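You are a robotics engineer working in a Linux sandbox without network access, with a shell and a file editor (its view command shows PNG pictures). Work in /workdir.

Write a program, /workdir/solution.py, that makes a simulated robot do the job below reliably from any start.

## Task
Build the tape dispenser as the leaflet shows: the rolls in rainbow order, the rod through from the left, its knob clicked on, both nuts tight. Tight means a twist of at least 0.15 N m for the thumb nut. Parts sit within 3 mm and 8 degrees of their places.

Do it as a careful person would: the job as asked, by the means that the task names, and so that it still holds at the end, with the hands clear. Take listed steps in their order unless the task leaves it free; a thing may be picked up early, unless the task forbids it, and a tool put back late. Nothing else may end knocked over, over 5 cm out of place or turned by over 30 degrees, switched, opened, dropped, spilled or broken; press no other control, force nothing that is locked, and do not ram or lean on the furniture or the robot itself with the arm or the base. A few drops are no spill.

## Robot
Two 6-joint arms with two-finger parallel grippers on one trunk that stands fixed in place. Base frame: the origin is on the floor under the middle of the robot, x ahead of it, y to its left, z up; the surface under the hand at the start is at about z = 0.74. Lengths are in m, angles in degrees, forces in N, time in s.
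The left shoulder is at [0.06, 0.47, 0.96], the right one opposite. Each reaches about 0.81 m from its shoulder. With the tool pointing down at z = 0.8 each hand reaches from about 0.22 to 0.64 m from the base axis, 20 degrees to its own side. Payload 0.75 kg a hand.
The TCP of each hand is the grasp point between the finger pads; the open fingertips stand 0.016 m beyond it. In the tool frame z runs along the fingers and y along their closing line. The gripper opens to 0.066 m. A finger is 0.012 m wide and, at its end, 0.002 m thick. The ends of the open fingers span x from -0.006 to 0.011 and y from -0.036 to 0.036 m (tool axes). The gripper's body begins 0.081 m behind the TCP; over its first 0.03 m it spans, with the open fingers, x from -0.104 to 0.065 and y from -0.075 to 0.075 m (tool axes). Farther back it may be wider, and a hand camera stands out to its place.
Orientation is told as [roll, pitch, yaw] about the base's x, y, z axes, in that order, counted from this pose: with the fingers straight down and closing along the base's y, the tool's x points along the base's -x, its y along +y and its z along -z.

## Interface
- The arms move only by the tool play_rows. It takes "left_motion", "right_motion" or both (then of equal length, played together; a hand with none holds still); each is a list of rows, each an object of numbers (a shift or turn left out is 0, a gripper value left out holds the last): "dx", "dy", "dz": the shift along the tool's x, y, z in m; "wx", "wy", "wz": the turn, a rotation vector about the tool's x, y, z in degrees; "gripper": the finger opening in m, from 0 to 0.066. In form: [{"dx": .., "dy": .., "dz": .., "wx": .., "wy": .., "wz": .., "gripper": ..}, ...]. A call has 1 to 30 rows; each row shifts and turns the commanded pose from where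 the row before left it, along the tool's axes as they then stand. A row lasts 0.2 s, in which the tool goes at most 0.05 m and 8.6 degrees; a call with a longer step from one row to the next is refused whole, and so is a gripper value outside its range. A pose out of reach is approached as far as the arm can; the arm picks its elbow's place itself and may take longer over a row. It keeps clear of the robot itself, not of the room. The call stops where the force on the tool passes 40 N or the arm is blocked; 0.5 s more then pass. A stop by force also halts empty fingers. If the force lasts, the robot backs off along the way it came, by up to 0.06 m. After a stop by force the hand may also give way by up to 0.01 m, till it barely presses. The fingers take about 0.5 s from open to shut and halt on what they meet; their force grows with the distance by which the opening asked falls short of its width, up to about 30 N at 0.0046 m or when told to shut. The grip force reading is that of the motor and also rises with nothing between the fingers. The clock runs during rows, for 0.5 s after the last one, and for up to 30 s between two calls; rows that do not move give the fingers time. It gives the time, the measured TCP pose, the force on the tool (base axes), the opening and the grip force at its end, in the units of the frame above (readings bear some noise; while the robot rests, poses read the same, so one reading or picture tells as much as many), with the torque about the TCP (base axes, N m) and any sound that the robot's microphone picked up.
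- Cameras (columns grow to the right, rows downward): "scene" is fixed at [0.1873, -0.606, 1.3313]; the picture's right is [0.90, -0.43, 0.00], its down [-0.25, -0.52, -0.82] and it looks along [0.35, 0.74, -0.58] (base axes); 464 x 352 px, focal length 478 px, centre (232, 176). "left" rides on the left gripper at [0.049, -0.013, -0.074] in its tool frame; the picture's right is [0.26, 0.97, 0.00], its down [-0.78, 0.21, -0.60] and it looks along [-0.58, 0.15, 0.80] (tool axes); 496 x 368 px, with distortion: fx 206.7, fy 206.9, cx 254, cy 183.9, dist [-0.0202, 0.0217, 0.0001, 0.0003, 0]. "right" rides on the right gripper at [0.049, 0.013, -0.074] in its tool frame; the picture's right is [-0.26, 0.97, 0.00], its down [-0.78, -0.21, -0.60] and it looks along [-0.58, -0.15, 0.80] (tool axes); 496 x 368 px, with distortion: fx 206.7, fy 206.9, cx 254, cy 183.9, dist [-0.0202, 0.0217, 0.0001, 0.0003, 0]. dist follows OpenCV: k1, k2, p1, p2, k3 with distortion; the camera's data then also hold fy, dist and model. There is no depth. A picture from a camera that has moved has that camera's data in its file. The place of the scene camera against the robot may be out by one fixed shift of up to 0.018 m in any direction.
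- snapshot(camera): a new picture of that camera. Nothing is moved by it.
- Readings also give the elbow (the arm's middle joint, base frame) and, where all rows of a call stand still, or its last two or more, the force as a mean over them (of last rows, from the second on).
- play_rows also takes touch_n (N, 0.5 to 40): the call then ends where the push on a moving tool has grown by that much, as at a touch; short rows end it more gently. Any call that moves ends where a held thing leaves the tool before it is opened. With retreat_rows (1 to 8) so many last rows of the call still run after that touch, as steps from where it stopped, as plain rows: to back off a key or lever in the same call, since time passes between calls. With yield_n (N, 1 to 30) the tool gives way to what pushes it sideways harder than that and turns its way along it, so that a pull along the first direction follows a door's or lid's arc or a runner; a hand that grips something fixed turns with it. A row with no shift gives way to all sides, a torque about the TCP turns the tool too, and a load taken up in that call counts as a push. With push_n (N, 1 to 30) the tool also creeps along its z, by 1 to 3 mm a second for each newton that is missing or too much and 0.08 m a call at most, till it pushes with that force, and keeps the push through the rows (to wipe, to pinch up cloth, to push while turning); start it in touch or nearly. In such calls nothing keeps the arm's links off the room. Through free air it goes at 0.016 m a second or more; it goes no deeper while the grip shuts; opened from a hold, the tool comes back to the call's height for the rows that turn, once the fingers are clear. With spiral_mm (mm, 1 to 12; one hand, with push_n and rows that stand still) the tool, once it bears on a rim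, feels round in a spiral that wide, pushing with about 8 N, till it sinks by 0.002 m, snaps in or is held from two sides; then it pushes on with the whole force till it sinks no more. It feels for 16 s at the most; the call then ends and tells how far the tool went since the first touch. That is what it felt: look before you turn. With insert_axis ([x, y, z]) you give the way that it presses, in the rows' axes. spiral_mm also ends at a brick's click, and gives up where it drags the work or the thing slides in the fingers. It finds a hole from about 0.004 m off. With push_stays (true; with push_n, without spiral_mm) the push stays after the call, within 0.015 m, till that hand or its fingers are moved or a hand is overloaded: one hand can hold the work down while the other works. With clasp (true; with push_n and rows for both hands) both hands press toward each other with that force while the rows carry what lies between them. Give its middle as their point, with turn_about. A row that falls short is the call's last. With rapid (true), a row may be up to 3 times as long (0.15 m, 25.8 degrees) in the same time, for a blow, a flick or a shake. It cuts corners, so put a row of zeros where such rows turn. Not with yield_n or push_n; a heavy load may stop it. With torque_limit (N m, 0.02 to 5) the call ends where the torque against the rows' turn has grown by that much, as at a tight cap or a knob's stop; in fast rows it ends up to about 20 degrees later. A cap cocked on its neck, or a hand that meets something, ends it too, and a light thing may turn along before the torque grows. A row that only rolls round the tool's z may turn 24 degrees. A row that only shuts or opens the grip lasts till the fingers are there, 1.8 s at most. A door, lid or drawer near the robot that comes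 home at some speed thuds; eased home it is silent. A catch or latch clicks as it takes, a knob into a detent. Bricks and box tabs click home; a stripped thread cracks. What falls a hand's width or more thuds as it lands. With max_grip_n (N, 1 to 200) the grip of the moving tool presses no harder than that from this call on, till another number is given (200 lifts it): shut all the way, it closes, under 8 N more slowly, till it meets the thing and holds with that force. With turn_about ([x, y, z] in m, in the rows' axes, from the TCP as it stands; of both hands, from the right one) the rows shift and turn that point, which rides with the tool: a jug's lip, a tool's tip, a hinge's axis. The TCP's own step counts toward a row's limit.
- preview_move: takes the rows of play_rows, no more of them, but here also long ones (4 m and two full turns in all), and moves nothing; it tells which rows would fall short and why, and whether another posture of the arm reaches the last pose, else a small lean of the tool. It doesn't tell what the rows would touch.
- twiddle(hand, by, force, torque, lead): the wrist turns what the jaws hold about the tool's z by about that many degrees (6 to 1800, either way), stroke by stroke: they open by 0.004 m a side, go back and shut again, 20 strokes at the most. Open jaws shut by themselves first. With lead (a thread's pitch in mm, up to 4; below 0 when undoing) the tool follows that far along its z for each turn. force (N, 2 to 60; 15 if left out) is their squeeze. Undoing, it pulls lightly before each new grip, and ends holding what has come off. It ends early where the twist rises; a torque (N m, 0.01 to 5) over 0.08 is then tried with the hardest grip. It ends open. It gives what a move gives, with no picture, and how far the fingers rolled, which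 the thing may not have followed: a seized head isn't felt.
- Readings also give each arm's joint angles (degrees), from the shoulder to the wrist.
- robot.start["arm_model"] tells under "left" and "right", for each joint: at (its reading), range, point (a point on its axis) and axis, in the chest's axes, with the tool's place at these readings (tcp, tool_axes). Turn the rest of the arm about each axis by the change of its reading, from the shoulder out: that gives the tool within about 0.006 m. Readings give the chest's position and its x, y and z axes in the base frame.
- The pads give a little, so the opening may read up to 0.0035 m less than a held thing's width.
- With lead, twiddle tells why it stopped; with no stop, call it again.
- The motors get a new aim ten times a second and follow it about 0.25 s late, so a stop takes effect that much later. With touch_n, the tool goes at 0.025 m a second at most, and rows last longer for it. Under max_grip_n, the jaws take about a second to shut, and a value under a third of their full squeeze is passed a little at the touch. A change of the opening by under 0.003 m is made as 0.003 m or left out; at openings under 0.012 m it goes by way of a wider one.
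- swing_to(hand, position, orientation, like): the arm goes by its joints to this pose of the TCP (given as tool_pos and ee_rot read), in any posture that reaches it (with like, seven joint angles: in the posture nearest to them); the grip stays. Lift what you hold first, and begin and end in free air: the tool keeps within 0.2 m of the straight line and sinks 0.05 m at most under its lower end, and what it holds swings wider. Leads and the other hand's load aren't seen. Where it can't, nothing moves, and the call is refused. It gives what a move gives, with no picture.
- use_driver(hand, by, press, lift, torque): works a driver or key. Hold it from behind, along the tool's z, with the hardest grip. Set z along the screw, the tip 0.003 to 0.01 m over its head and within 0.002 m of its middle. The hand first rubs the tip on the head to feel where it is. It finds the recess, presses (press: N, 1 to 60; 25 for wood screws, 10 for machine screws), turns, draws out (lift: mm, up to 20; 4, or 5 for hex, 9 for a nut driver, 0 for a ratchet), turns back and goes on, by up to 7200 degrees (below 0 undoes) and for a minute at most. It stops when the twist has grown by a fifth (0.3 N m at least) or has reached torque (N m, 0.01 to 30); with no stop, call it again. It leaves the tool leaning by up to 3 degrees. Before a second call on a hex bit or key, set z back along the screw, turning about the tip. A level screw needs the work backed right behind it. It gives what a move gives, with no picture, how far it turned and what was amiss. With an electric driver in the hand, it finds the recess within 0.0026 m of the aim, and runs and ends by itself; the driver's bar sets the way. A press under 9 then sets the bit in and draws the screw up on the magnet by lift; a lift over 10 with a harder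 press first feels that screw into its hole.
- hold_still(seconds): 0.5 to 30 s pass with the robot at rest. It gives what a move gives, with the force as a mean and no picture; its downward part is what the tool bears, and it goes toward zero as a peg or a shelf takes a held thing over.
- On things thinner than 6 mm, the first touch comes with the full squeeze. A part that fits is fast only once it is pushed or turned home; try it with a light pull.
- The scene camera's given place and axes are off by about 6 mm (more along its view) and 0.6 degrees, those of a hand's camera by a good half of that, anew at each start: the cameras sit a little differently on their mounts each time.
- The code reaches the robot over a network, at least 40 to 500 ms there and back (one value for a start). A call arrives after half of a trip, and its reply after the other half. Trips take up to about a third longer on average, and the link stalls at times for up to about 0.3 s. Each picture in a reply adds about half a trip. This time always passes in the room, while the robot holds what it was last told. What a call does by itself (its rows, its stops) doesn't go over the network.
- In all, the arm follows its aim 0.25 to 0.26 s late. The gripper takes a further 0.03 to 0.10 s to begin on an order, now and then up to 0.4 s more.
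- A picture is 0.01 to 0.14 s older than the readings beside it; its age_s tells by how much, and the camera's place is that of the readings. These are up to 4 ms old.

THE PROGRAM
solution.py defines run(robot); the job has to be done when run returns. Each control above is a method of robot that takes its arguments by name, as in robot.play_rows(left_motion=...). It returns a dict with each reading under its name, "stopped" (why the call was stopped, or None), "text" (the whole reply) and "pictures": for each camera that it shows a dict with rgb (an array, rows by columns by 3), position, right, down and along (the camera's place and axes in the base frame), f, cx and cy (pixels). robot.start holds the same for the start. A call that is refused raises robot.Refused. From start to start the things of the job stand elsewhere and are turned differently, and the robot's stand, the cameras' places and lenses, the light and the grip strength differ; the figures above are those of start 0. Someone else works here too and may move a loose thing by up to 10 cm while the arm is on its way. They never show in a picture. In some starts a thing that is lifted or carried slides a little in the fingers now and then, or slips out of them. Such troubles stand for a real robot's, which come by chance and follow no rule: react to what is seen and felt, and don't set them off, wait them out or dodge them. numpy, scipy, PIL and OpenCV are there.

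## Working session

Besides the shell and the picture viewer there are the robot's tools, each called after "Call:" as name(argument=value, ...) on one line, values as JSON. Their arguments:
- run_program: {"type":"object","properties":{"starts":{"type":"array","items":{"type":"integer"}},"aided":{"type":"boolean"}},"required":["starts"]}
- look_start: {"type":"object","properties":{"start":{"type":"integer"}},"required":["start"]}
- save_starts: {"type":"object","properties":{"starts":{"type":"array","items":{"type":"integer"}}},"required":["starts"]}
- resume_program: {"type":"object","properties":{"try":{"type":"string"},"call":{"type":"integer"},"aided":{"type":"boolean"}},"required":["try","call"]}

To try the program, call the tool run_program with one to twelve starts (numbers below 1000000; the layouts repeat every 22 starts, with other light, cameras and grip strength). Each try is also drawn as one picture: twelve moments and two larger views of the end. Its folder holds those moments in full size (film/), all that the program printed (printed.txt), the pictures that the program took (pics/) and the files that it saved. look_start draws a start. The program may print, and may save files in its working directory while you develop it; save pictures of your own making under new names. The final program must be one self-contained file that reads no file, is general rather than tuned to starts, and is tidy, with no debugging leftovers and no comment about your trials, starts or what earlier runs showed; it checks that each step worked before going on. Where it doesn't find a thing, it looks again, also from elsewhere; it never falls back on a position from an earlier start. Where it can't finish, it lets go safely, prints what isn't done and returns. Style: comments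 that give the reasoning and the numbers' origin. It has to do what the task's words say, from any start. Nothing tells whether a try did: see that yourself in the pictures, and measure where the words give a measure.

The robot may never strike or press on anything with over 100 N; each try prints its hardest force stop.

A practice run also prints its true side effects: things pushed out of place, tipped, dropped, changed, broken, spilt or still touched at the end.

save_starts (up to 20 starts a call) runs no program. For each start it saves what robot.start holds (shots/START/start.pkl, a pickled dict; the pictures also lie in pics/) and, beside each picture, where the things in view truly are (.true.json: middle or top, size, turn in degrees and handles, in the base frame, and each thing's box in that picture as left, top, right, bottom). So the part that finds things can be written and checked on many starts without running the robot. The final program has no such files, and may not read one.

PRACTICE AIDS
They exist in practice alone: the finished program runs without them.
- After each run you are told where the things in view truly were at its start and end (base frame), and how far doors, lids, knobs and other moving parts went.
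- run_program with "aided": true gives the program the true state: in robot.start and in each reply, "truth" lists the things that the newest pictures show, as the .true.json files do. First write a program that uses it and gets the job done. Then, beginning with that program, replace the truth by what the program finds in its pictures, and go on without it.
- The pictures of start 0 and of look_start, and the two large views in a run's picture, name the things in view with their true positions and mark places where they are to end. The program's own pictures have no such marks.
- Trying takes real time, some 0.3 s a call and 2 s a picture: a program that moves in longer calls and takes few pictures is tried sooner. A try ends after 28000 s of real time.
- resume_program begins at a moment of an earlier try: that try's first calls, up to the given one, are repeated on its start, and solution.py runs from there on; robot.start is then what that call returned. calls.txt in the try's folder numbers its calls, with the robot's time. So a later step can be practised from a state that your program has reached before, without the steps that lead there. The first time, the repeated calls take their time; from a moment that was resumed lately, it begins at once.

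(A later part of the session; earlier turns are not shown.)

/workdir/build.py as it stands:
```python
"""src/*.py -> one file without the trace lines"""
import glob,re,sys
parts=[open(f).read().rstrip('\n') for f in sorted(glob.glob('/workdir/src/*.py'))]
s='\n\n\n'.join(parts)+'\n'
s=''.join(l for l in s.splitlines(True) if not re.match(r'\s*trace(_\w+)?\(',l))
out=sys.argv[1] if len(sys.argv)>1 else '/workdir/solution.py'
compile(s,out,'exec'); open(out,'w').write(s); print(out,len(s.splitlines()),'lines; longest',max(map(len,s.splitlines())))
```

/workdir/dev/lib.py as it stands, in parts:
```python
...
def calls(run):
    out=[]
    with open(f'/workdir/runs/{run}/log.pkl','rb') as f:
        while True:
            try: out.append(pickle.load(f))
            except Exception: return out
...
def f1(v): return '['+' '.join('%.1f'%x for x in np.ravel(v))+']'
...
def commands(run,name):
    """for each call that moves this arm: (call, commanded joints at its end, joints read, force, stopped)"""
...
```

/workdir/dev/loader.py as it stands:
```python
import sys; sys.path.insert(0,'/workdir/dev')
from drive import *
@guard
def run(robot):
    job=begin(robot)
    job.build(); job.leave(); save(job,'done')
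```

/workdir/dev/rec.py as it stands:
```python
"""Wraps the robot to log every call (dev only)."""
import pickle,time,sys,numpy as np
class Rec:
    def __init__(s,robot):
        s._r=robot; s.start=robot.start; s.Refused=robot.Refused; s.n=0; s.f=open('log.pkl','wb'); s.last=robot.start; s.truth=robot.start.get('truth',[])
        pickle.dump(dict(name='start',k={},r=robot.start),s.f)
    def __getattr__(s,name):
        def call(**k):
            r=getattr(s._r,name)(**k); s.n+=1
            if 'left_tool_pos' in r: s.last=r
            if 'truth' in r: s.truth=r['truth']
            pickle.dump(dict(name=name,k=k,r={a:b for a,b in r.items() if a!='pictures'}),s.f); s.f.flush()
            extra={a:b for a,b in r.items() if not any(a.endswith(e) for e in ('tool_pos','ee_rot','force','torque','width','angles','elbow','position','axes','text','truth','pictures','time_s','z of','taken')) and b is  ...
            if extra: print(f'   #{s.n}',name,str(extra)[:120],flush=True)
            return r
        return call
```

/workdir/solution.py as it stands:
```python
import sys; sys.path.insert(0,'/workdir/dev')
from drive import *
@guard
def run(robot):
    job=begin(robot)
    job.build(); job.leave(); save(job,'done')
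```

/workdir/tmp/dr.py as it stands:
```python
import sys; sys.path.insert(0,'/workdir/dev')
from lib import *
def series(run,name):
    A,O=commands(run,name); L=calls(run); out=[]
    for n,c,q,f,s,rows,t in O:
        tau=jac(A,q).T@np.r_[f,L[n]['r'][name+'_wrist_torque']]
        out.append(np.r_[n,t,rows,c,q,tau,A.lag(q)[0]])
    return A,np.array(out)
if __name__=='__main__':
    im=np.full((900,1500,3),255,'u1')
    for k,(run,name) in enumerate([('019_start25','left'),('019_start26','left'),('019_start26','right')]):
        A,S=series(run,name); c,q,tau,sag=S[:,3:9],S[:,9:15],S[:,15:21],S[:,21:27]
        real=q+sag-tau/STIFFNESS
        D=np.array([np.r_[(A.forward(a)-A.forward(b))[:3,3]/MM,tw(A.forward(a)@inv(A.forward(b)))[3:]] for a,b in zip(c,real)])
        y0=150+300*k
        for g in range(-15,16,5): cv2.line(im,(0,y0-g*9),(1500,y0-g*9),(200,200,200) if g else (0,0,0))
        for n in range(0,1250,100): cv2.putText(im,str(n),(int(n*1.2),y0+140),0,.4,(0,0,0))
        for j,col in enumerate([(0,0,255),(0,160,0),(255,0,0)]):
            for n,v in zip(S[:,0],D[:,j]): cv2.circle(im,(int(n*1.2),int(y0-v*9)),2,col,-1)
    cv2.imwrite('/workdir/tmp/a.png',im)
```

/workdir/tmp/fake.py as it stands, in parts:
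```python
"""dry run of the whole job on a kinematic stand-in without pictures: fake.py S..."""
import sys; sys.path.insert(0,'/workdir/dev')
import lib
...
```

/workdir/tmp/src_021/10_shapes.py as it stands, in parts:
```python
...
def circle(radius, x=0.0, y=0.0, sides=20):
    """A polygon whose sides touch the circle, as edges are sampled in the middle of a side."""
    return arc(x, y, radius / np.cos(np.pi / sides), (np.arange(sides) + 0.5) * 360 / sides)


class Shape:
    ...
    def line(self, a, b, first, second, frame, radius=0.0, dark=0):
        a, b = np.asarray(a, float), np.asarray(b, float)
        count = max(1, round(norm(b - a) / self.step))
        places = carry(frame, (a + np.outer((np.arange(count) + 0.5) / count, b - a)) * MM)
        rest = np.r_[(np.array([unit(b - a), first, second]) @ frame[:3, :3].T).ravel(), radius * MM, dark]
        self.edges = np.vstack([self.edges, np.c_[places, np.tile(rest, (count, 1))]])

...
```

```bash
cd /workdir && python build.py && cat src/50_motion.py
```

```text
/workdir/solution.py 2461 lines; longest 144
# ---------------------------------------------------------------------------- motion

# A joint that is made to move at all stops about this far from where it should.
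SCATTER = np.array([0.06, 0.18, 0.16, 0.11, 0.13, 0.15])
BLOCKED = 18.0  # N upward; friction alone reads half of this
EMPTY = 0.3 * MM  # shut jaws read less than this
STIFFNESS = np.array([2.2, 3.0, 3.5, 1.7, 1.7, 0.5])  # N m for each degree that a command leads its joint
LONGEST_ROW = spread(48, 8.4)[[0, 3]]
ROW_GRAIN = spread(0.1, 0.01)  # the robot rounds each row to this


class Rig:
    """Moves the arms to where they are really meant to be, in spite of their friction and sag."""

    def __init__(self, robot):
        self.robot = robot
        self.world = World(robot.start)
        self.arms = self.world.arms
        self.sounds = ""

    def call(self, name, **arguments):
        reply = getattr(self.robot, name)(**arguments)
        for arm in self.arms:
            arm.update(reply)
        self.sounds += str(reply.get("heard") or "")
        return reply

    def swing(self, arm, joints):
        """Go by the robot's own planner. Rows count from the commanded pose, which is known from here on."""
        command = arm.forward(joints + arm.lag(joints)[0])
        turned = Rotation.from_matrix((command @ TOOL_DOWN)[:3, :3]).as_euler("xyz", degrees=True)
        with suppress(self.robot.Refused):
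            reply = self.call("swing_to", hand=arm.name, position=command[:3, 3].tolist(), orientation=turned.tolist(),
                              like=np.insert(joints, 2, 0).tolist())
            arm.command, arm.in_step = command, not reply["stopped"]

    def snapshot(self, arm):
        picture = Picture(self.robot.snapshot(camera=arm.name)["pictures"][arm.name], arm, self.arms)
        trace_picture(self, picture)
        return picture

    def play(self, commands, width=None, free=False, **options):
        """Send joint commands, one a row, to one arm or both. Only a move through free air may fall short."""
        count = max(len(joints) for joints in commands.values())
        poses = np.stack([np.r_[[arm.command], arm.forward(joints[np.minimum(np.arange(count), len(joints) - 1)])]
                          for arm, joints in commands.items()], 1)
        stops = []
        for here, there in zip(poses, poses[1:]):
            parts = int(max((norm(twist_of(move).reshape(2, 3)) / LONGEST_ROW).max() for move in inv(here) @ there)) + 1
            stops.extend(zip(*(blend(a, b, np.linspace(0, 1, parts + 1)[1:]) for a, b in zip(here, there))))
        for first in range(0, len(stops), 30):
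            motions = {}
            for k, arm in enumerate(commands):
                rows = motions[arm.name + "_motion"] = []
                for stop in stops[first:first + 30]:
                    step = np.rint(twist_of(inv(arm.command) @ stop[k]) / ROW_GRAIN) * ROW_GRAIN
                    rows.append(dict(zip(("dx", "dy", "dz", "wx", "wy", "wz"), (step / spread(1000, 1)).round(4).tolist())))
                    arm.command = arm.command @ screw(step)
                if width is not None:
                    rows[0]["gripper"] = float(width)
            reply = self.call("play_rows", **motions, **options)
            short = "out of reach" in reply["text"]
            if reply["stopped"] or short:
                for arm in commands:
                    arm.command, arm.in_step = arm.forward(arm.joints + arm.lag(arm.joints)[0]), False
                break
        for arm in self.arms:
            thing = self.world.load(arm)
            if thing and arm.width < EMPTY:
                self.world.forget(thing)
                raise Trouble(f"the {thing.name} has left the fingers")
        if short and not free:
            raise Trouble("a hand cannot get to where it is needed")
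        return reply

    def lead(self, arm, path):
        """Commands that make the joints follow a path: each is pulled ahead the way it has to go."""
        sag, friction = arm.lag(arm.joints)
        pull = np.clip((arm.inverse(arm.command) - arm.joints - sag) / friction, -0.5, 0.5)
        commands, passed = [], arm.joints
        for joints in path:
            going = np.abs(joints - passed) > 0.015
            pull = np.where(going, np.sign(joints - passed), pull)
            passed = np.where(going, joints, passed)
            sag, friction = arm.lag(joints)
            commands.append(joints + sag + pull * friction)
        return np.array(commands)

    def follow(self, arm, path, free=False, **options):
        """Follow joints that are a row apart. What a move through free air falls short trims the sag."""
        before = arm.joints
        reply = self.play({arm: self.lead(arm, path)}, free=free, **options)
        if free and arm.in_step:
            arm.trim = arm.trim + 0.12 * np.clip(path[-1] - arm.joints, -0.4, 0.4) * (np.abs(path[-1] - before) > 0.5)
        return reply

    def pace(self, arm, path, speed):
        """Joints a row apart along a dense path, at up to this speed (mm a second) and easing out."""
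        poses = arm.forward(path)
        lengths = np.maximum(norm(np.diff(poses[:, :3, 3], axis=0)) / MM, 4.5 * angle_between(poses[:-1], poses[1:]))
        lengths = np.r_[0, np.cumsum(lengths + 1e-6)]
        shares = np.linspace(0, 1, int(1.25 * lengths[-1] / (0.2 * speed)) + 3)[1:]
        marks = lengths[-1] * np.r_[0.6 * shares + 0.4 * np.sin(shares * np.pi / 2) ** 2, 1]
        return np.stack([np.interp(marks, lengths, joint) for joint in path.T], -1)

    def go(self, arm, path, speed, **options):
        return self.follow(arm, self.pace(arm, path, speed), **options)

    def glide(self, arm, stops, speed, **options):
        """Go straight to a tool pose, or from each of a stack of them to the next."""
        stops = [arm.pose, *np.reshape(stops, (-1, 4, 4))]
        poses = np.vstack([blend(a, b, np.linspace(0, 1, 30)) for a, b in zip(stops, stops[1:])])
        return self.go(arm, arm.joints_for(poses), speed, **options)

    def press(self, forces, poses=None):
        """Let hands bear on what they hold with these forces; they are to stay where they are, or in the given poses."""
        commands = {}
        for arm, force in forces.items():
            joints = arm.joints_for(poses[arm]) if poses else arm.joints
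            sag, friction = arm.lag(joints)
            lead = arm.levers(joints, TIPS) @ force / STIFFNESS
            commands[arm] = np.linspace(arm.inverse(arm.command), joints + sag + lead + np.clip(lead, -friction, friction), 5)[1:]
        return self.play(commands)

    def grip(self, arm, width, **options):
        return self.call("play_rows", **{arm.name + "_motion": [{"gripper": float(width)}]}, **options)

    def settle(self, arm, goal, frame, limits, rounds=7):
        """Bring a frame that rides on the tool within limits (a twist in its axes) of where the goal puts it.

        Each joint that is moved adds its scatter, so only those are moved that pay their way. Steps are
        kept small, as a nearly straight wrist would ask for huge ones.
        """
        choices = np.array(list(itertools.product((0, 1), repeat=6)))[1:]
        for _ in range(rounds):
            back = inv(arm.pose @ frame)
            miss = twist_of(back @ goal @ frame) / limits
            if np.abs(miss).max() < 1:
                return True
            if arm.force[2] > BLOCKED:
                break
            slopes = np.array([twist_of(back @ pose @ frame) for pose in arm.pose_at(arm.joints + 0.01 * np.eye(6))])
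            slopes = slopes.T / 0.01 / limits[:, None] * choices[:, None]
            steps = dot(inv(np.swapaxes(slopes, 1, 2) @ slopes + np.eye(6) / 9), (miss @ slopes)[:, None])
            steps /= np.maximum(np.abs(steps).max(1, keepdims=True) / 4, 1)
            expected = norm(dot(slopes, steps[:, None]) - miss) ** 2 + ((slopes * SCATTER) ** 2).sum((1, 2))
            self.follow(arm, arm.joints + np.outer((0.5, 1, 1), steps[expected.argmin()]))
        return False
```

Call:
run_program(starts=[45])

```text
start 45: the program ran to its end; ended at 1769 s after 985 calls; force stops 0; side effects: none; picture: runs/022_start45/film.png
truly, at the start (base frame, m): dispenser base middle [0.417, -0.133, 0.767], turned 63.0 degrees; end plate middle [0.412, 0.229, 0.776], turned -107.0 degrees; end plate middle [0.358, 0.051, 0.776], turned -107.0 degrees; divider middle [0.403, 0.199, 0.772], turned -107.0 degrees; divider middle [0.394, 0.169, 0.772], turned -107.0 degrees; divider middle [0.385, 0.14, 0.772], turned -107.0 degrees; divider middle [0.376, 0.11, 0.772], turned -107.0 degrees; divider middle [0.367, 0.08, 0.772], turned -107.0 degrees; spotted tape roll middle [0.494, 0.125, 0.769], turned -91.0 degrees; spotted tape roll middle [0.602, 0.273, 0.747], turned -83.0 degrees; spotted tape roll middle [0.493, 0.057, 0.769], turned -91.0 degrees; spotted tape roll middle [0.407, 0.304, 0.747], turned 92.0 degrees; spotted tape roll middle [0.494, 0.091, 0.769], turned -91.0 degrees; spotted tape roll middle [0.495, 0.159, 0.769], turned -91.0 degrees; dispenser rod middle [0.627, 0.113, 0.762], turned 175.0 degrees; tear bar middle [0.581, 0.118, 0.762], turned -95.0 degrees
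truly, at the end (base frame, m): dispenser base middle [0.313, -0.093, 0.767], turned -103.0 degrees; end plate middle [0.318, -0.177, 0.776], turned -103.0 degrees; end plate middle [0.355, -0.02, 0.776], turned -103.0 degrees; divider middle [0.342, -0.073, 0.772], turned 77.0 degrees; divider middle [0.348, -0.047, 0.772], turned -103.0 degrees; divider middle [0.336, -0.098, 0.772], turned -103.0 degrees; divider middle [0.324, -0.149, 0.772], turned -103.0 degrees; divider middle [0.33, -0.123, 0.772], turned -103.0 degrees; spotted tape roll middle [0.345, -0.06, 0.771], turned -103.0 degrees; spotted tape roll middle [0.339, -0.085, 0.771], turned -103.0 degrees; spotted tape roll middle [0.333, -0.111, 0.771], turned -103.0 degrees; spotted tape roll middle [0.327, -0.136, 0.771], turned -103.0 degrees; spotted tape roll middle [0.321, -0.162, 0.771], turned -103.0 degrees; dispenser rod middle [0.338, -0.094, 0.772], turned 167.0 degrees; tear bar middle [0.272, -0.083, 0.774], turned -104.0 degrees; rod knob middle [0.315, -0.191, 0.772], turned 167.0 degrees
The dispenser is built.
```

View /workdir/runs/022_start45/film.png

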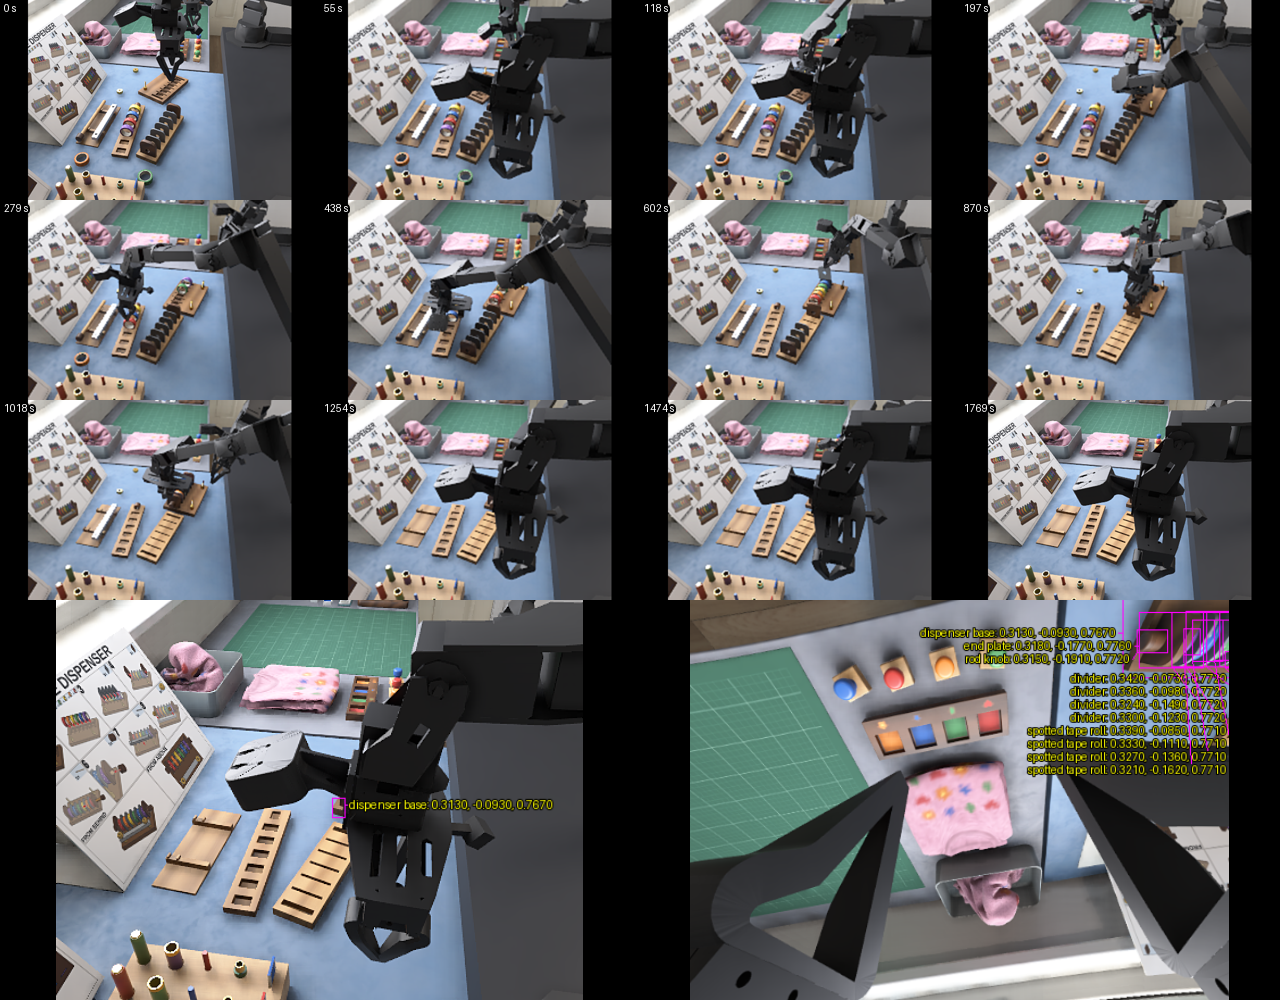

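```bash
cd /workdir && cp solution.py tmp/solution_022.py && cat runs/022_start45/printed.txt && ls runs/022_start45 && cat dev/drive.py && df -h /workdir | tail -1
```

```text
The dispenser is built.
calls.txt
film
film.png
pics
printed.txt
solution.py
"""Dev driver: saves the job at each step and resumes from such a state."""
import lib
from lib import *
from rec import Rec
import traceback,resource
class Enough(Exception): pass
def save(job,tag=''):
    if lib.SEEN: trace('   stock',' | '.join(lib.SEEN)); lib.SEEN.clear()
    if os.path.exists('/workdir/tmp/limit') and tag!='error':
        job.tr=getattr(job,'tr',0)+(tag=='trouble')
    R=job.robot; T=job.troubles; job.robot=job.troubles=None; pickle.dump(job,open(f'state{R.n:04d}.pkl','wb')); job.robot=R; job.troubles=T
    trace('== STATE',tag,'t=%.0f cpu=%.0f mem=%d'%(R.last['time_s'],time.process_time(),resource.getrusage(0).ru_maxrss//1000))
    if tag=='trouble' and job.tr>=int(open('/workdir/tmp/limit').read()): raise Enough
lib.trace_state=save
def trouble(job,t):
    if not isinstance(t,Trouble): traceback.print_exc(-3,file=sys.stdout)
    save(job,'trouble')
lib.trace_trouble=trouble
def begin(robot,resume=None):
    """resume: {start:(run,call)}"""
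    sys.stdout=open('out.txt','w',buffering=1); R=Rec(robot); s=int(os.getcwd().split('start')[1].split('_')[0])
    if robot.start['time_s']>0:
        run,n=resume[s]; job=pickle.load(open(glob.glob(f'/workdir/runs/{run:03d}_start{s}*/state{n:04d}.pkl')[0],'rb')); job.robot=R; R.n=n
        lib.JOB=job; job.tr=0; job.troubles=Trouble,robot.Refused,ValueError,IndexError
        for a in job.arms:
            q=a.joints; a.update(robot.start); trace('resumed',a.name,f1(a.joints-q))
    else:
        job=lib.JOB=Job(R)
    job.s=s
    return job
def guard(f):
    def run(robot):
        try: f(robot)
        except Enough: pass
        except Exception: traceback.print_exc(-3,file=sys.stdout); save(lib.JOB,'error')
    return run
/dev/vda        252G   11G   71G  13% /
```

```bash
cd /workdir && cp dev/loader.py solution.py && cat dev/lib.py dev/rec.py tmp/dr2.py && grep -h STATE runs/021_*/out.txt | grep done; free -m
```

```text
"""Loads src/*.py into one namespace for offline work."""
import os
os.environ['OPENBLAS_NUM_THREADS']='1'
import glob,pickle,time,sys
JOB=None
def trace(*a): print(*(['#%d'%JOB.robot.n] if JOB else []),*a)
def trace_picture(rig,p):
    p.i=rig.robot.n; os.makedirs('looks',exist_ok=True); cv2.imwrite(f'looks/{p.i}.png',p.rgb[:,:,::-1])
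def trace_move(arm,before,path,commands,pull):
    with open('moves.pkl','ab') as f: pickle.dump((arm.name,before,path,commands,pull,arm.joints),f)
for _f in sorted(glob.glob('/workdir/src/*.py')): exec(compile(open(_f).read(),_f,'exec'))
np.set_printoptions(suppress=True,linewidth=200,precision=2,floatmode='fixed',sign=' ')
def load(run):
    s=int(run.split('start')[1]); start=pickle.load(open(f'/workdir/shots/{s}/start.pkl','rb'))
    W=World(start); P=[]
    for n,d in start['pictures'].items(): p=W.picture(n,d); p.i=0; P.append(p)
    for i,l in enumerate(pickle.load(open(f'/workdir/runs/{run}/log.pkl','rb'))):
        if l['name']=='snapshot':
            for a in W.arms: a.update(l['last'])
            for n,d in l['r']['pictures'].items(): p=W.picture(n,d); p.i=i+1; P.append(p)
    return W,P
KIND={'dispenser base':'base','plate holder':'plate rack','tape holder':'roll rack','rod rest':'rest','spotted tape roll':'roll','divider':'divider','end plate':'end plate','dispenser rod':'rod','rod knob':'knob','tear bar':'bar','thumb nut':'nut'}
def draw(W,p,things=None,s=3,box=None,robot=False,gam=0.75):
    p.aim(p.jitter); things=W.things if things is None else things
    im=((p.rgb[:,:,::-1]/255)**gam*255).astype('u1')
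    x0,y0,x1,y1=box or (0,0,496,368)
    im=cv2.warpAffine(im,np.array([[s,0,-s*x0+(s-1)/2],[0,s,-s*y0+(s-1)/2]],float),(int((x1-x0)*s),int((y1-y0)*s)),flags=cv2.INTER_CUBIC)
    def pts(P,c,r=1):
        for u in (p.project(P)-(x0,y0))*s+(s-1)/2:
            if abs(u).max()<4000: cv2.circle(im,tuple(np.round(u*16).astype(int)),int(r*16),c,-1,cv2.LINE_AA,4)
    if things:
        for r,P,t in W.visible(p,things): pts(P,(0,0,255),1 if s>1.6 else .5)
    if robot:
        for sh,pose in p.robot_solids():
            for h in sh.hulls: pts(carry(pose,h.points),(0,255,0),1.5)
    cv2.putText(im,str(getattr(p,'i','')),(5,20),0,0.7,(0,255,255),2)
    return im
def around(W,p,c,half,s,things=None,**k):
    p.aim(p.jitter); u=np.round(p.project(np.array(c))).astype(int); return draw(W,p,things,s,(u[0]-half,u[1]-half,u[0]+half,u[1]+half),**k)
def montage(ims,n,f):
    ims=list(ims)
    while len(ims)%n: ims.append(ims[0]*0)
    cv2.imwrite(f,np.vstack([np.hstack(ims[i:i+n]) for i in range(0,len(ims),n)]))
def tw(M): return twist_of(M)/spread(1,1)
def calib(W):
    for a in W.arms: print(a.name,a.offsets,'mount',tw(a.mount@inv(a.read_mount)),'root',tw(shift(-a.shoulder)@a.root@shift(a.shoulder)))
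def best_views(W,P,thing,n,local=(0,0,0),key=None):
    """pictures in which a local point of a thing is nearest and not hidden by the fingers"""
    c=carry(thing.pose,np.array([local])*MM)[0]; out=[]
    for p in P:
        p.aim(p.jitter); u=p.project(c)
        if p.inside(u,15) and not p.cover(p.robot_solids(),4)[int(u[1]),int(u[0])]: out.append((norm(p.pose[:3,3]-c)/p.focal[0],p))
    out.sort(key=lambda x:x[0]); return c,[p for d,p in out[:n]]
def zoomed(W,p,c,half_mm,size=330,**k):
    p.aim(p.jitter); d=(c-p.pose[:3,3])@p.pose[:3,2]; h=half_mm*MM/d*p.focal[0]; u=p.project(np.array(c))
    return cv2.resize(draw(W,p,k.pop('things',None),size/2/h,(u[0]-h,u[1]-h,u[0]+h,u[1]+h),**k),(size,size))
def calls(run):
    out=[]
    with open(f'/workdir/runs/{run}/log.pkl','rb') as f:
        while True:
            try: out.append(pickle.load(f))
            except Exception: return out
def jac(arm,q):
    M=arm.forward(q); D=arm.forward(q+.01*np.eye(6))
    return np.c_[D[:,:3,3]-M[:3,3],Rotation.from_matrix(D[:,:3,:3]@M[:3,:3].T).as_rotvec()].T/(.01*DEG)
def plan_view(W,tag='',s=2,extra=()):
    h=W.clutter.heights; im=cv2.applyColorMap(np.clip(h,0,255).astype('u1'),cv2.COLORMAP_JET); im[h==0]=30
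    im=cv2.resize(im[::-1,::-1],None,fx=s,fy=s,interpolation=cv2.INTER_NEAREST)
    col=dict(red=(0,0,255),orange=(0,140,255),yellow=(0,255,255),green=(0,200,0),blue=(255,120,0),violet=(255,0,170))
    for sh,pose,c in [(t.shape,t.pose,col.get(t.name.split()[0],(220,220,220))) for t in W.things]+list(extra):
        for hull in sh.hulls:
            u=(GRID[-1,-1]-carry(pose,hull.corners)[:,:2])[:,::-1]/CELL*s+s/2
            cv2.polylines(im,[cv2.convexHull((u*16).astype('i4'))],True,c,1,cv2.LINE_AA,4)
    cv2.putText(im,tag,(5,im.shape[0]-8),0,0.5,(255,255,255),1); return im
def trace_try(thing,pose,share,count):
    if os.environ.get('V'): print("   try", thing.name, pose[:3, 3] / MM, "%.2f" % share, count, tw(inv(pose) @ thing.pose))
def f1(v): return '['+' '.join('%.1f'%x for x in np.ravel(v))+']'
SEEN=[]
def trace_track(S,thing,pose,share,count):
    d=tw(inv(pose)@thing.pose)
    SEEN.append('%s %.2f/%d d%.1f,%.1f'%(thing.name[:7],share,count,norm(d[:3]),skew(thing.kind,pose,thing.pose)))
    if share<.6 or share>1 and len(S.pictures)>4: trace('   LOW',thing.name,'%.2f/%d'%(share,count),f1(d))
    if share<.6 and len(S.pictures)<5: dump_look(S.world,S.pictures,[thing],'low')
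def light(p):
    import copy
    p=copy.copy(p)
    for k in('features','edge_distance','hidden','glare'): p.__dict__.pop(k,None)
    return p
def dump_look(W,pictures,things,tag='look'):
    os.makedirs('looks',exist_ok=True); P=[light(p) for p in pictures]
    for p in P: p.rgb=None
    c=W.clutter; W.clutter=None
    pickle.dump((W,P,things),open(f'looks/{tag}{pictures[-1].i:04d}.pkl','wb')); W.clutter=c
def trace_look(job,pictures,things):
    trace('   see',''.join(p.arm.name[0] for p in pictures),' | '.join(SEEN)); SEEN.clear(); dump_look(job.world,pictures,things)
def get_look(run,n):
    d=sorted(glob.glob(f'/workdir/runs/*{run}'))[-1]; W,P,T=pickle.load(open(sorted(glob.glob(f'{d}/looks/*{int(n):04d}.pkl'))[0],'rb'))
    for p in P: p.rgb=cv2.imread(f'{d}/looks/{p.i}.png')[:,:,::-1].copy()
    return W,P,T
def state(run,n=-1):
    d=sorted(glob.glob(f'/workdir/runs/*{run}'))[-1]; F=sorted(glob.glob(d+'/state*.pkl'))
    return pickle.load(open(F[n] if n<0 else f'{d}/state{n:04d}.pkl','rb'))
def why(job,arm,q,width,but=(),rival=None):
    """what limits the room of a hand at these joints"""
    P=job.planner; S=arm.solids(q[None],width); out={}
    for t in job.world.things:
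        if t not in but and t.parent not in job.arms: out[t.name]=min(out.get(t.name,99),gaps(S[:2],[(t.shape,t.pose)],.03)[0]/MM,gaps(S[2:],[(t.shape,t.pose)],.03)[0]/MM/2.5)
    out['beam']=min(gaps(S[:2],[(BEAM,EYE)],.03)[0]/MM,gaps(S[2:],[(BEAM,EYE)],.03)[0]/MM/2.5)
    o=P.other(arm); out['rival']=(gaps(S,rival or o.solids(o.joints,o.width),.06)[0]/MM-15)/3
    for nm,G in(('fingers',S[:2]),('body',S[2:])):
        p=np.hstack([carry(M,h.points) for s,M in G for h in s.hulls])[0]; out['clutter '+nm]=(p[:,2]-job.world.clutter.height(p)).min()/MM
    out['table']=(p[:,2].min()-TABLE)/MM*.4
    return f1(q)+' '+', '.join('%s %.1f'%kv for kv in out.items() if kv[1]<9.9)
Thing.mishaps=0; Thing.hue=None; Thing.fast=False; Arm.in_step=True
def truly(L,n,name,near=None):
    """true centres (mm, base frame), yaw and tilt of the things of this name at call n"""
    T=L[n]['r'].get('truth',[]); b=next(t for k in range(n,-1,-1) for t in L[k]['r'].get('truth',[]) if t['name']=='dispenser base')
    B=shift(np.r_[b['centre'][:2],TABLE])@turn(Z,b['yaw'])
    out=[np.r_[(inv(B)@shift(t['centre']))[:3,3]/MM,(t['yaw']-b['yaw']+90)%180-90,t['tilt']] for t in T if name in t['name']]
    return min(out,key=lambda x:norm(x[:3]-near),default=np.zeros(5)) if near else out
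def story(run,a,b,name,arm='left',at=None):
    """true place (base axes) of the named thing nearest to a hand, beside the hand's estimated tips, call by call"""
    L=calls(run); A=(get_look(run,at)[0] if at else state(run)).arms[arm=='right']
    for n in range(a,b):
        r=L[n]['r']
        if 'left_tool_pos' not in r or arm+'_motion' not in L[n]['k']: continue
        A.update(r); b_=next(t for k in range(n,-1,-1) for t in L[k]['r'].get('truth',[]) if t['name']=='dispenser base')
        B=shift(np.r_[b_['centre'][:2],TABLE])@turn(Z,b_['yaw']); M=inv(B)@A.pose@TIPS
        print(n,f1(truly(L,n,name,tuple(M[:3,3]/MM))),'tips',f1(M[:3,3]/MM),'z',M[:2,2],'w %.1f'%(A.width/MM),f1(A.force),'base',f1(np.array(b_['centre'][:2])/MM),b_['yaw'])
def pictures_of(run,W,a,b):
    """the pictures that a try took between two calls"""
    run=sorted(glob.glob(f'/workdir/runs/*{run}'))[-1].split('/')[-1]; L=calls(run); P=[]; keep=[(x.read_pose,x.joints,x.width) for x in W.arms]
    for n in range(a,b):
        if L[n]['name']=='snapshot':
            arm=W.arms[L[n]['k']['camera']=='right']; r=next(L[k]['r'] for k in range(n,0,-1) if 'left_tool_pos' in L[k]['r'])
            for x in W.arms: x.update(r)
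            D=dict(L[0]['r']['pictures'][arm.name]); M=arm.read_pose@arm.read_mount
            D.update(rgb=cv2.imread(f'/workdir/runs/{run}/looks/{n}.png')[:,:,::-1].copy(),position=M[:3,3],right=M[:3,0],down=M[:3,1],along=M[:3,2]); p=Picture(D,arm,W.arms); p.i=n; P.append(p)
    for x,k in zip(W.arms,keep): x.read_pose,x.joints,x.width=k
    return P
def explain(W,t,n=4):
    """the best-reaching tool poses on a thing, and what is in their way"""
    class J: pass
    J.world=W; J.arms=W.arms; J.planner=Planner(W)
    for a in W.arms:
        tools,num,c=holds(t.kind,t.pose); q=a.joints_for(tools); w=GRASPS[t.kind].widths[num]+PLAY
        full=J.planner.price(a,tools,w,c,but=[t]); pc=posture_cost(q)+c
        for k in np.argsort(full+pc)[:n]: print(a.name[0],'grasp',num[k],'w%.0f tilt %.0f'%(w[k]/MM-9,tilt_of(tools[k])),'cost %.1f/%.1f'%(full[k],pc[k]),why(J,a,q[k],w[k],[t],[(BEAM,mm(-900))]))
def commands(run,name):
    """for each call that moves this arm: (call, commanded joints at its end, joints read, force, stopped)"""
    L=calls(run); A=Arm(name,L[0]['r']); C=A.read_pose; out=[]
    for n,l in enumerate(L):
        r,k=l['r'],l['k']
        if l['name']=='swing_to' and k['hand']==name:
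            C=shift(k['position']); C[:3,:3]=Rotation.from_euler('xyz',k['orientation'],degrees=True).as_matrix()@TOOL_DOWN[:3,:3]
        elif name+'_motion' in k:
            for row in k[name+'_motion']: C=C@screw(np.array([round(row.get(x,0),4 if x[0]=='d' else 2) for x in('dx','dy','dz','wx','wy','wz')])*spread(1000,1))
        else: continue
        A.update(r)
        if r['stopped'] or 'out of reach' in r['text']: C=A.forward(A.joints+A.lag(A.joints)[0])
        out.append((n,A.inverse(C),A.joints,A.force,r['stopped'],len(k.get(name+'_motion',[])),r['time_s']))
    return A,out
"""Wraps the robot to log every call (dev only)."""
import pickle,time,sys,numpy as np
class Rec:
    def __init__(s,robot):
        s._r=robot; s.start=robot.start; s.Refused=robot.Refused; s.n=0; s.f=open('log.pkl','wb'); s.last=robot.start; s.truth=robot.start.get('truth',[])
        pickle.dump(dict(name='start',k={},r=robot.start),s.f)
    def __getattr__(s,name):
        def call(**k):
            r=getattr(s._r,name)(**k); s.n+=1
            if 'left_tool_pos' in r: s.last=r
            if 'truth' in r: s.truth=r['truth']
            pickle.dump(dict(name=name,k=k,r={a:b for a,b in r.items() if a!='pictures'}),s.f); s.f.flush()
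            extra={a:b for a,b in r.items() if not any(a.endswith(e) for e in ('tool_pos','ee_rot','force','torque','width','angles','elbow','position','axes','text','truth','pictures','time_s','z of','taken')) and b is not None and not a.startswith(('stops so','stopped in'))}
            if extra: print(f'   #{s.n}',name,str(extra)[:120],flush=True)
            return r
        return call
import sys; sys.path.insert(0,'/workdir/tmp')
from dr import *
items=[a.split(':') for a in sys.argv[1:]]
im=np.full((160*len(items),1500,3),255,'u1')
for k,(run,name) in enumerate(items):
    A,S=series('019_start'+run,name); c,q,tau,sag=S[:,3:9],S[:,9:15],S[:,15:21],S[:,21:27]
    D=c-q-sag; y0=80+160*k
    for g in range(-2,3): cv2.line(im,(0,y0-g*25),(1500,y0-g*25),(200,200,200) if g else (0,0,0))
    for n in range(0,1250,100): cv2.putText(im,str(n) if n else run+name,(int(n*1.2),y0+70),0,.4,(0,0,0))
    for n in S[S[:,2]==0,0]: cv2.line(im,(int(n*1.2),y0-60),(int(n*1.2),y0+60),(0,0,0))
    for j,col in {0:(0,0,255),2:(0,160,0),4:(255,0,0),5:(0,180,255)}.items():
        for n,v in zip(S[:,0],D[:,j]): cv2.circle(im,(int(n*1.2),int(y0-np.clip(v,-3,3)*25)),1,col,-1)
cv2.imwrite('/workdir/tmp/a.png',im)
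#951 == STATE done t=1672 cpu=70 mem=230
#1045 == STATE done t=2326 cpu=76 mem=292
#1147 == STATE done t=2644 cpu=89 mem=351
#958 == STATE done t=2007 cpu=71 mem=238
#1421 == STATE done t=2986 cpu=100 mem=277
#1008 == STATE done t=1882 cpu=84 mem=277
#890 == STATE done t=1646 cpu=73 mem=231
#1063 == STATE done t=2098 cpu=84 mem=292
               total        used        free      shared  buff/cache   available
Mem:            3984         416        2822          13        1012        3567
Swap:              0           0           0
```

```bash
cd /workdir && cat > tmp/dr3.py <<'E'
import sys; sys.path.insert(0,'/workdir/dev')
from lib import *
items=[a.split(':') for a in sys.argv[2:]]
im=np.full((200*len(items),1500,3),255,'u1')
for k,(run,name) in enumerate(items):
    A,S=commands(sys.argv[1]+'_start'+run,name); y0=100+200*k
    for g in range(-3,4): cv2.line(im,(0,y0-g*28),(1500,y0-g*28),(215,215,215) if g else (0,0,0))
    for n in range(0,1500,100): cv2.putText(im,str(n) if n else run+name,(n,y0+95),0,.4,(0,0,0))
    for n,c,q,f,st,rows,t in S:
        D=c-q-A.lag(q)[0]
        if rows==0: cv2.line(im,(n,y0-80),(n,y0+80),(0,0,0))
        for j,col in {0:(0,0,255),1:(150,150,150),2:(0,160,0),3:(255,0,255),4:(255,0,0),5:(0,180,255)}.items():
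            cv2.circle(im,(n,int(y0-np.clip(D[j],-3.3,3.3)*28)),1,col,-1)
cv2.imwrite('/workdir/tmp/a.png',im)
E
python tmp/dr3.py 021 33:left 33:right 22:left 22:right 29:left 29:right
```

```text
(no output)
```

View /workdir/tmp/a.png

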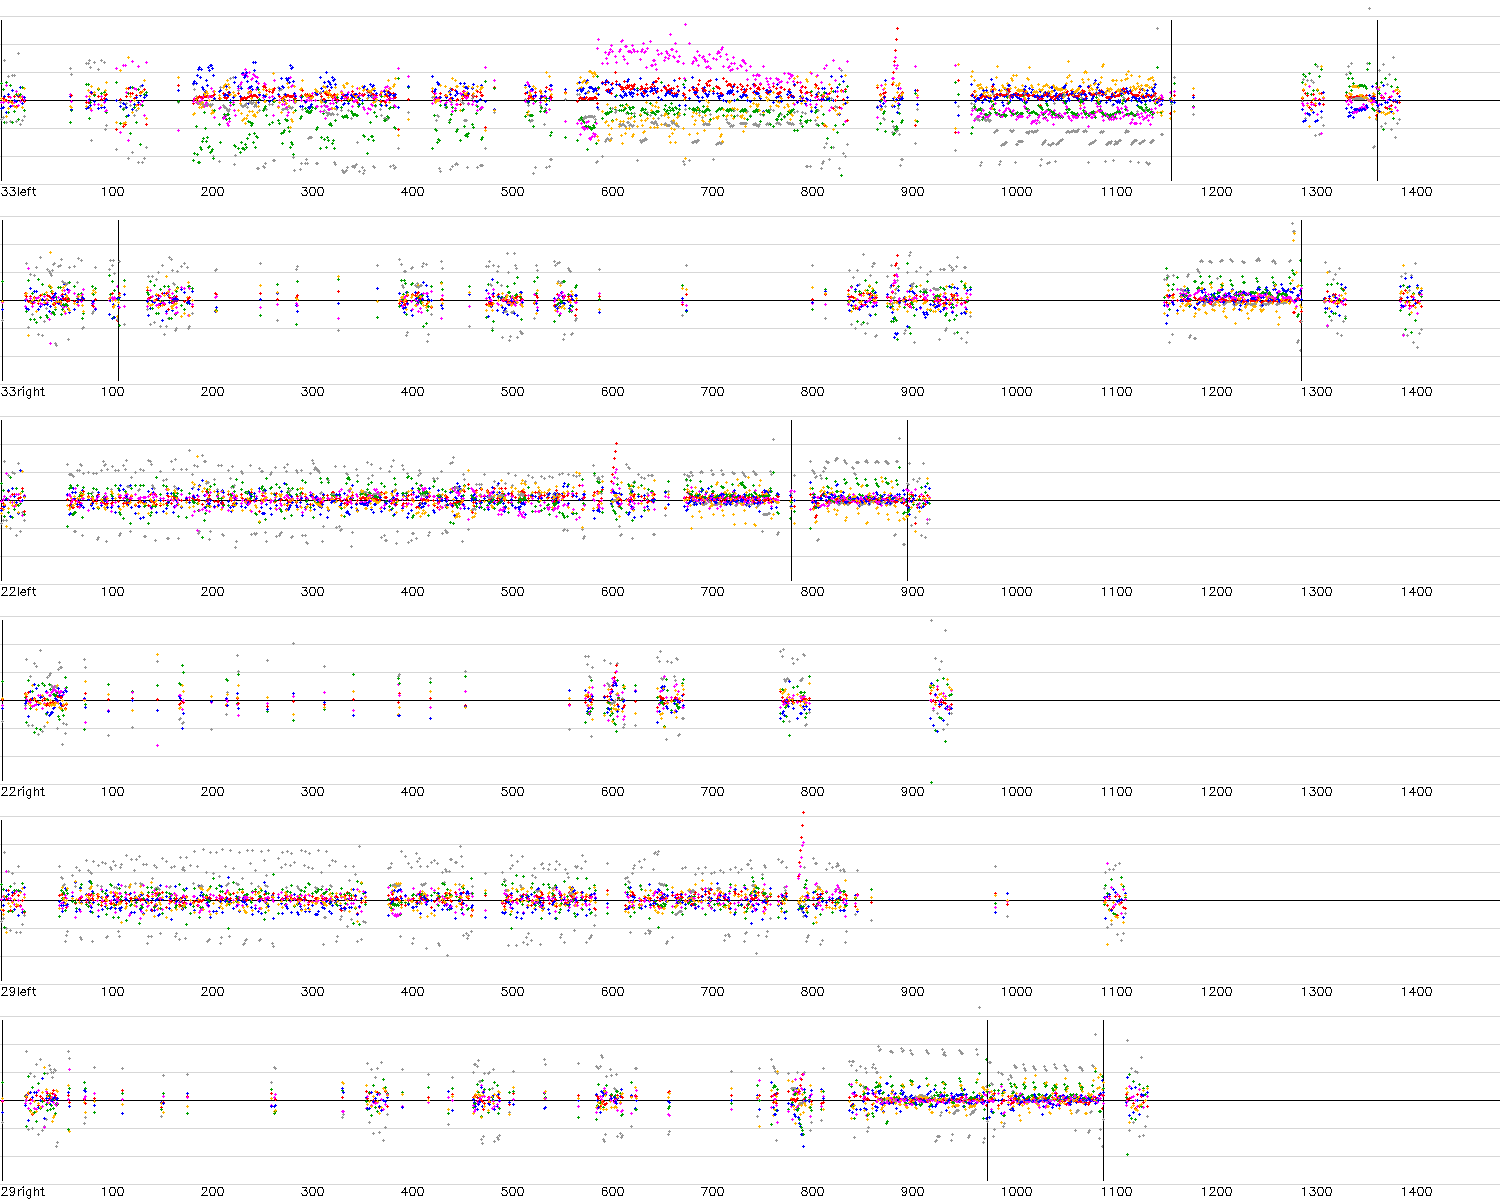

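```bash
cd /workdir && cat > tmp/x.py <<'E'
import sys; sys.path.insert(0,'/workdir/dev')
from lib import *
A,S=commands('021_start33','left'); L=calls('021_start33')
for n,c,q,f,st,rows,t in S:
    if 125<n<192:
        print(n,rows,'%.0f'%t,f1(q),f1(c-q-A.lag(q)[0]),f1(f),st, L[n]['r']['text'][:90].replace('\n',' | '))
E
python tmp/x.py
```

```text
126 21 331 [38.2 46.8 48.5 -0.7 66.1 95.7] [0.1 -0.1 -0.6 0.3 -0.3 0.4] [-21.7 18.1 -3.1] None time_s: 331.4 | left_tool_pos: [0.5496, 0.0869, 0.9042] | left_ee_rot: [-18.5, 1.1, 57.1] | left
128 8 335 [48.6 15.4 108.4 -1.9 17.5 97.6] [0.4 -2.1 0.2 -1.4 -0.5 1.5] [11.6 -13.1 -2.4] None time_s: 334.6 | left_tool_pos: [0.3996, 0.0876, 0.9105] | left_ee_rot: [-38.6, 3.1, 46.2] | left
130 17 340 [57.8 34.0 70.6 0.3 91.9 32.2] [0.2 -0.2 -1.2 -0.1 0.5 0.1] [-12.0 18.9 -3.1] None time_s: 339.5 | left_tool_pos: [0.299, 0.0878, 0.9085] | left_ee_rot: [8.7, 14.0, -24.5] | left_
132 11 343 [18.2 -8.7 135.4 38.7 50.3 -14.4] [0.2 -1.9 0.4 1.4 -0.3 -0.4] [13.0 -4.2 -0.3] None time_s: 343.1 | left_tool_pos: [0.3006, 0.2897, 0.9139] | left_ee_rot: [-30.1, -3.9, -7.1] | lef
134 7 346 [17.1 22.7 92.2 21.7 85.6 -11.3] [0.0 -0.5 -0.3 0.4 -0.1 -0.0] [-17.5 3.9 -1.9] None time_s: 345.9 | left_tool_pos: [0.4003, 0.2879, 0.9129] | left_ee_rot: [-24.6, 16.4, -26.4] | le
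136 15 350 [31.8 41.2 61.1 -22.6 98.0 -55.1] [0.1 -0.4 -0.8 0.4 0.1 -0.2] [-20.9 13.3 -2.1] None time_s: 350.4 | left_tool_pos: [0.4989, 0.287, 0.9103] | left_ee_rot: [-4.0, 30.0, -88.8] | left
138 8 354 [11.0 22.3 87.6 -1.1 70.8 -60.9] [-0.2 -2.2 0.4 1.2 -0.1 -0.3] [19.0 -3.9 -0.4] None time_s: 353.7 | left_tool_pos: [0.5009, 0.3879, 0.9131] | left_ee_rot: [-0.1, 1.2, -72.3] | left
140 18 359 [44.8 49.0 50.5 -0.8 41.6 -93.3] [0.3 0.5 -1.6 -0.2 0.2 0.2] [-19.7 20.7 -0.2] None time_s: 358.8 | left_tool_pos: [0.5482, -0.0129, 0.9066] | left_ee_rot: [38.8, 2.8, -137.5] | le
142 10 362 [39.7 36.6 69.5 -31.8 63.8 -67.7] [-0.1 -2.2 -0.2 -0.1 0.5 0.3] [18.9 -15.4 -2.1] None time_s: 362.3 | left_tool_pos: [0.5489, 0.1862, 0.9115] | left_ee_rot: [19.1, 25.2, -114.9] | le
144 8 365 [54.7 9.9 119.5 -64.4 38.7 -20.7] [0.4 -2.1 0.2 -0.6 0.1 0.7] [9.0 -12.6 -4.2] None time_s: 365.3 | left_tool_pos: [0.3995, 0.1858, 0.914] | left_ee_rot: [40.6, 22.0, -115.7] | lef
146 23 371 [5.8 -24.4 119.9 -1.2 80.1 1.0] [-0.9 -1.7 0.3 1.3 0.2 -0.7] [9.7 -0.8 2.1] None time_s: 371.4 | left_tool_pos: [0.303, 0.4493, 1.0297] | left_ee_rot: [1.1, -4.4, -5.0] | left_f
178 23 467 [77.2 12.0 106.3 -24.9 51.4 69.4] [0.5 -0.1 -0.1 -1.1 0.3 0.8] [1.3 -3.8 7.2] None time_s: 466.8 | left_tool_pos: [0.2185, 0.0676, 0.9155] | left_ee_rot: [0.6, -23.1, -21.8] | lef
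```

```bash
cd /workdir && cat > tmp/x.py <<'E'
import sys; sys.path.insert(0,'/workdir/dev')
from lib import *
A,S=commands('021_start33','left'); L=calls('021_start33')
for n,c,q,f,st,rows,t in S:
    if n<12 or 60<n<127 or 178<n<205:
        print(n,rows,'%.0f'%t,f1(q),f1(c-q-A.lag(q)[0]),f1(f),st or '')
E
python tmp/x.py
```

```text
1 0 2 [5.0 -24.3 119.4 0.1 80.3 -0.1] [0.0 -0.7 0.6 -0.1 -0.3 0.1] [11.2 -1.5 6.5] 
3 1 5 [4.9 -24.4 119.6 0.1 80.3 0.0] [0.1 -0.6 0.4 -0.1 -0.3 -0.0] [9.8 -0.8 4.7] 
4 20 10 [37.2 42.7 53.7 -0.0 63.5 135.2] [0.0 1.4 -0.8 -0.0 0.1 -0.0] [-18.9 14.8 -1.7] 
6 8 13 [47.6 12.5 110.7 -0.4 16.6 135.4] [-0.0 -0.8 0.6 0.5 -0.4 -0.6] [12.7 -11.1 -2.9] 
8 21 19 [57.0 30.4 74.4 0.2 90.4 45.1] [0.1 0.8 -0.5 -0.1 0.2 -0.3] [-10.8 17.8 -3.3] 
10 11 22 [15.4 -10.4 136.2 39.8 51.9 -4.2] [-0.2 -0.8 0.5 0.1 -0.2 -0.0] [12.5 -4.6 -0.7] 
70 30 196 [32.2 8.0 104.5 23.9 57.2 -143.7] [0.2 1.1 -0.8 0.2 0.1 -0.2] [-12.1 8.3 -0.9] 
71 5 198 [34.9 11.6 102.6 26.5 55.5 -157.7] [0.1 0.9 -0.4 -0.0 -0.4 -0.3] [-11.9 9.5 -1.1] 
86 26 221 [38.4 49.8 57.9 14.4 55.0 -62.8] [-0.1 1.3 0.6 0.1 -0.3 -0.2] [4.6 -4.4 6.4] 
88 6 223 [38.2 52.3 58.9 14.3 51.5 -62.7] [-0.1 1.3 0.5 -0.0 -0.3 0.3] [5.4 -4.5 5.5] 
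89 7 226 [38.0 54.8 58.2 14.9 49.7 -63.7] [-0.1 1.4 -0.7 -0.1 0.0 0.1] [-18.1 12.4 3.8] 
90 1 227 [38.0 55.1 57.6 14.6 49.9 -63.2] [-0.1 1.2 -0.1 0.3 -0.2 -0.3] [-17.3 12.8 2.9] 
91 13 231 [38.1 49.0 56.7 13.5 56.7 -61.2] [0.2 -1.4 -0.4 -0.4 0.3 0.5] [-2.1 2.3 -8.6] 
94 18 245 [51.9 28.5 97.2 19.8 41.0 -49.8] [0.2 1.3 0.1 -0.2 -0.1 0.3] [2.7 -4.3 6.1] 
98 8 254 [52.3 33.0 98.5 21.4 35.3 -51.6] [0.1 1.1 0.4 -0.1 -0.3 0.4] [2.8 -3.5 5.7] 
101 7 258 [52.3 33.8 98.7 21.9 34.3 -52.3] [0.0 1.4 0.2 0.1 -0.3 -0.2] [-1.6 3.0 8.1] 
104 1 261 [52.2 33.9 98.7 22.2 34.3 -52.7] [0.1 1.3 0.3 -0.1 -0.3 0.2] [2.0 -2.4 0.6] 
105 8 264 [52.2 28.4 97.6 19.3 40.7 -48.9] [0.2 -1.0 -0.4 -0.4 -0.0 0.3] [-1.3 3.2 -8.7] 
106 1 266 [52.2 28.2 97.6 19.3 40.7 -49.2] [0.2 -0.9 -0.5 -0.4 0.0 0.6] [2.3 -3.8 1.4] 
116 22 292 [5.9 -23.8 119.8 -1.3 80.3 1.1] [-1.1 -1.8 0.6 1.1 -0.0 -0.8] [11.9 -2.5 3.0] 
120 26 312 [74.9 9.1 111.2 -25.0 49.7 37.4] [0.0 -0.1 -0.8 -1.1 -0.2 1.1] [-5.1 13.8 0.1] 
123 25 319 [5.8 -24.0 119.8 -1.3 80.3 0.8] [-0.9 -0.3 -0.3 1.2 -0.1 -0.9] [-7.7 -0.1 -6.1] 
125 1 326 [5.7 -24.1 119.6 -1.3 80.4 0.8] [-0.9 -0.3 -0.2 1.2 -0.2 -0.8] [-6.2 -0.1 -2.9] 
126 21 331 [38.2 46.8 48.5 -0.7 66.1 95.7] [0.1 -0.1 -0.6 0.3 -0.3 0.4] [-21.7 18.1 -3.1] 
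193 30 496 [52.6 52.7 55.8 -26.4 56.9 -110.9] [-0.1 0.6 -2.1 -0.0 0.6 -0.5] [-14.9 19.0 2.1] 
194 3 497 [51.4 54.6 53.3 -26.6 57.1 -118.7] [0.0 0.4 -1.9 0.0 0.7 -0.5] [-17.6 20.6 2.8] 
196 4 500 [51.4 56.3 54.5 -27.1 54.0 -117.8] [0.0 0.1 -1.0 -0.1 0.6 0.0] [-2.1 0.5 3.5] 
197 3 502 [51.3 56.4 53.7 -26.6 54.8 -118.3] [0.1 -0.1 -2.0 -0.1 0.9 0.1] [-14.0 17.9 0.7] 
198 3 503 [51.3 56.4 53.6 -26.4 55.0 -118.6] [0.1 -0.1 -2.2 -0.1 1.1 -0.1] [-14.1 17.6 -0.3] 
199 3 505 [51.3 56.4 53.6 -26.4 54.9 -118.5] [0.1 -0.1 -2.2 -0.1 1.1 -0.3] [-14.9 18.1 0.4] 
200 3 506 [51.3 56.3 53.1 -26.4 55.2 -118.6] [0.1 -0.1 -1.7 -0.0 0.8 -0.2] [-15.6 19.3 1.4] 
201 3 508 [51.3 56.3 53.1 -26.4 55.1 -118.6] [0.1 -0.1 -1.8 0.0 1.1 -0.3] [-9.2 10.8 0.7] 
202 3 509 [51.3 56.4 52.9 -26.4 55.7 -118.7] [0.1 -0.1 -1.5 -0.0 0.4 -0.1] [-16.0 21.1 1.0] 
203 3 510 [51.3 56.4 52.8 -26.5 55.5 -118.4] [0.1 -0.2 -1.4 0.1 0.4 -0.2] [-11.7 15.0 2.9] 
204 5 512 [51.4 57.8 54.2 -27.6 52.8 -116.9] [0.2 0.2 -0.5 -0.2 0.2 0.2] [3.1 -4.8 4.5] 
```

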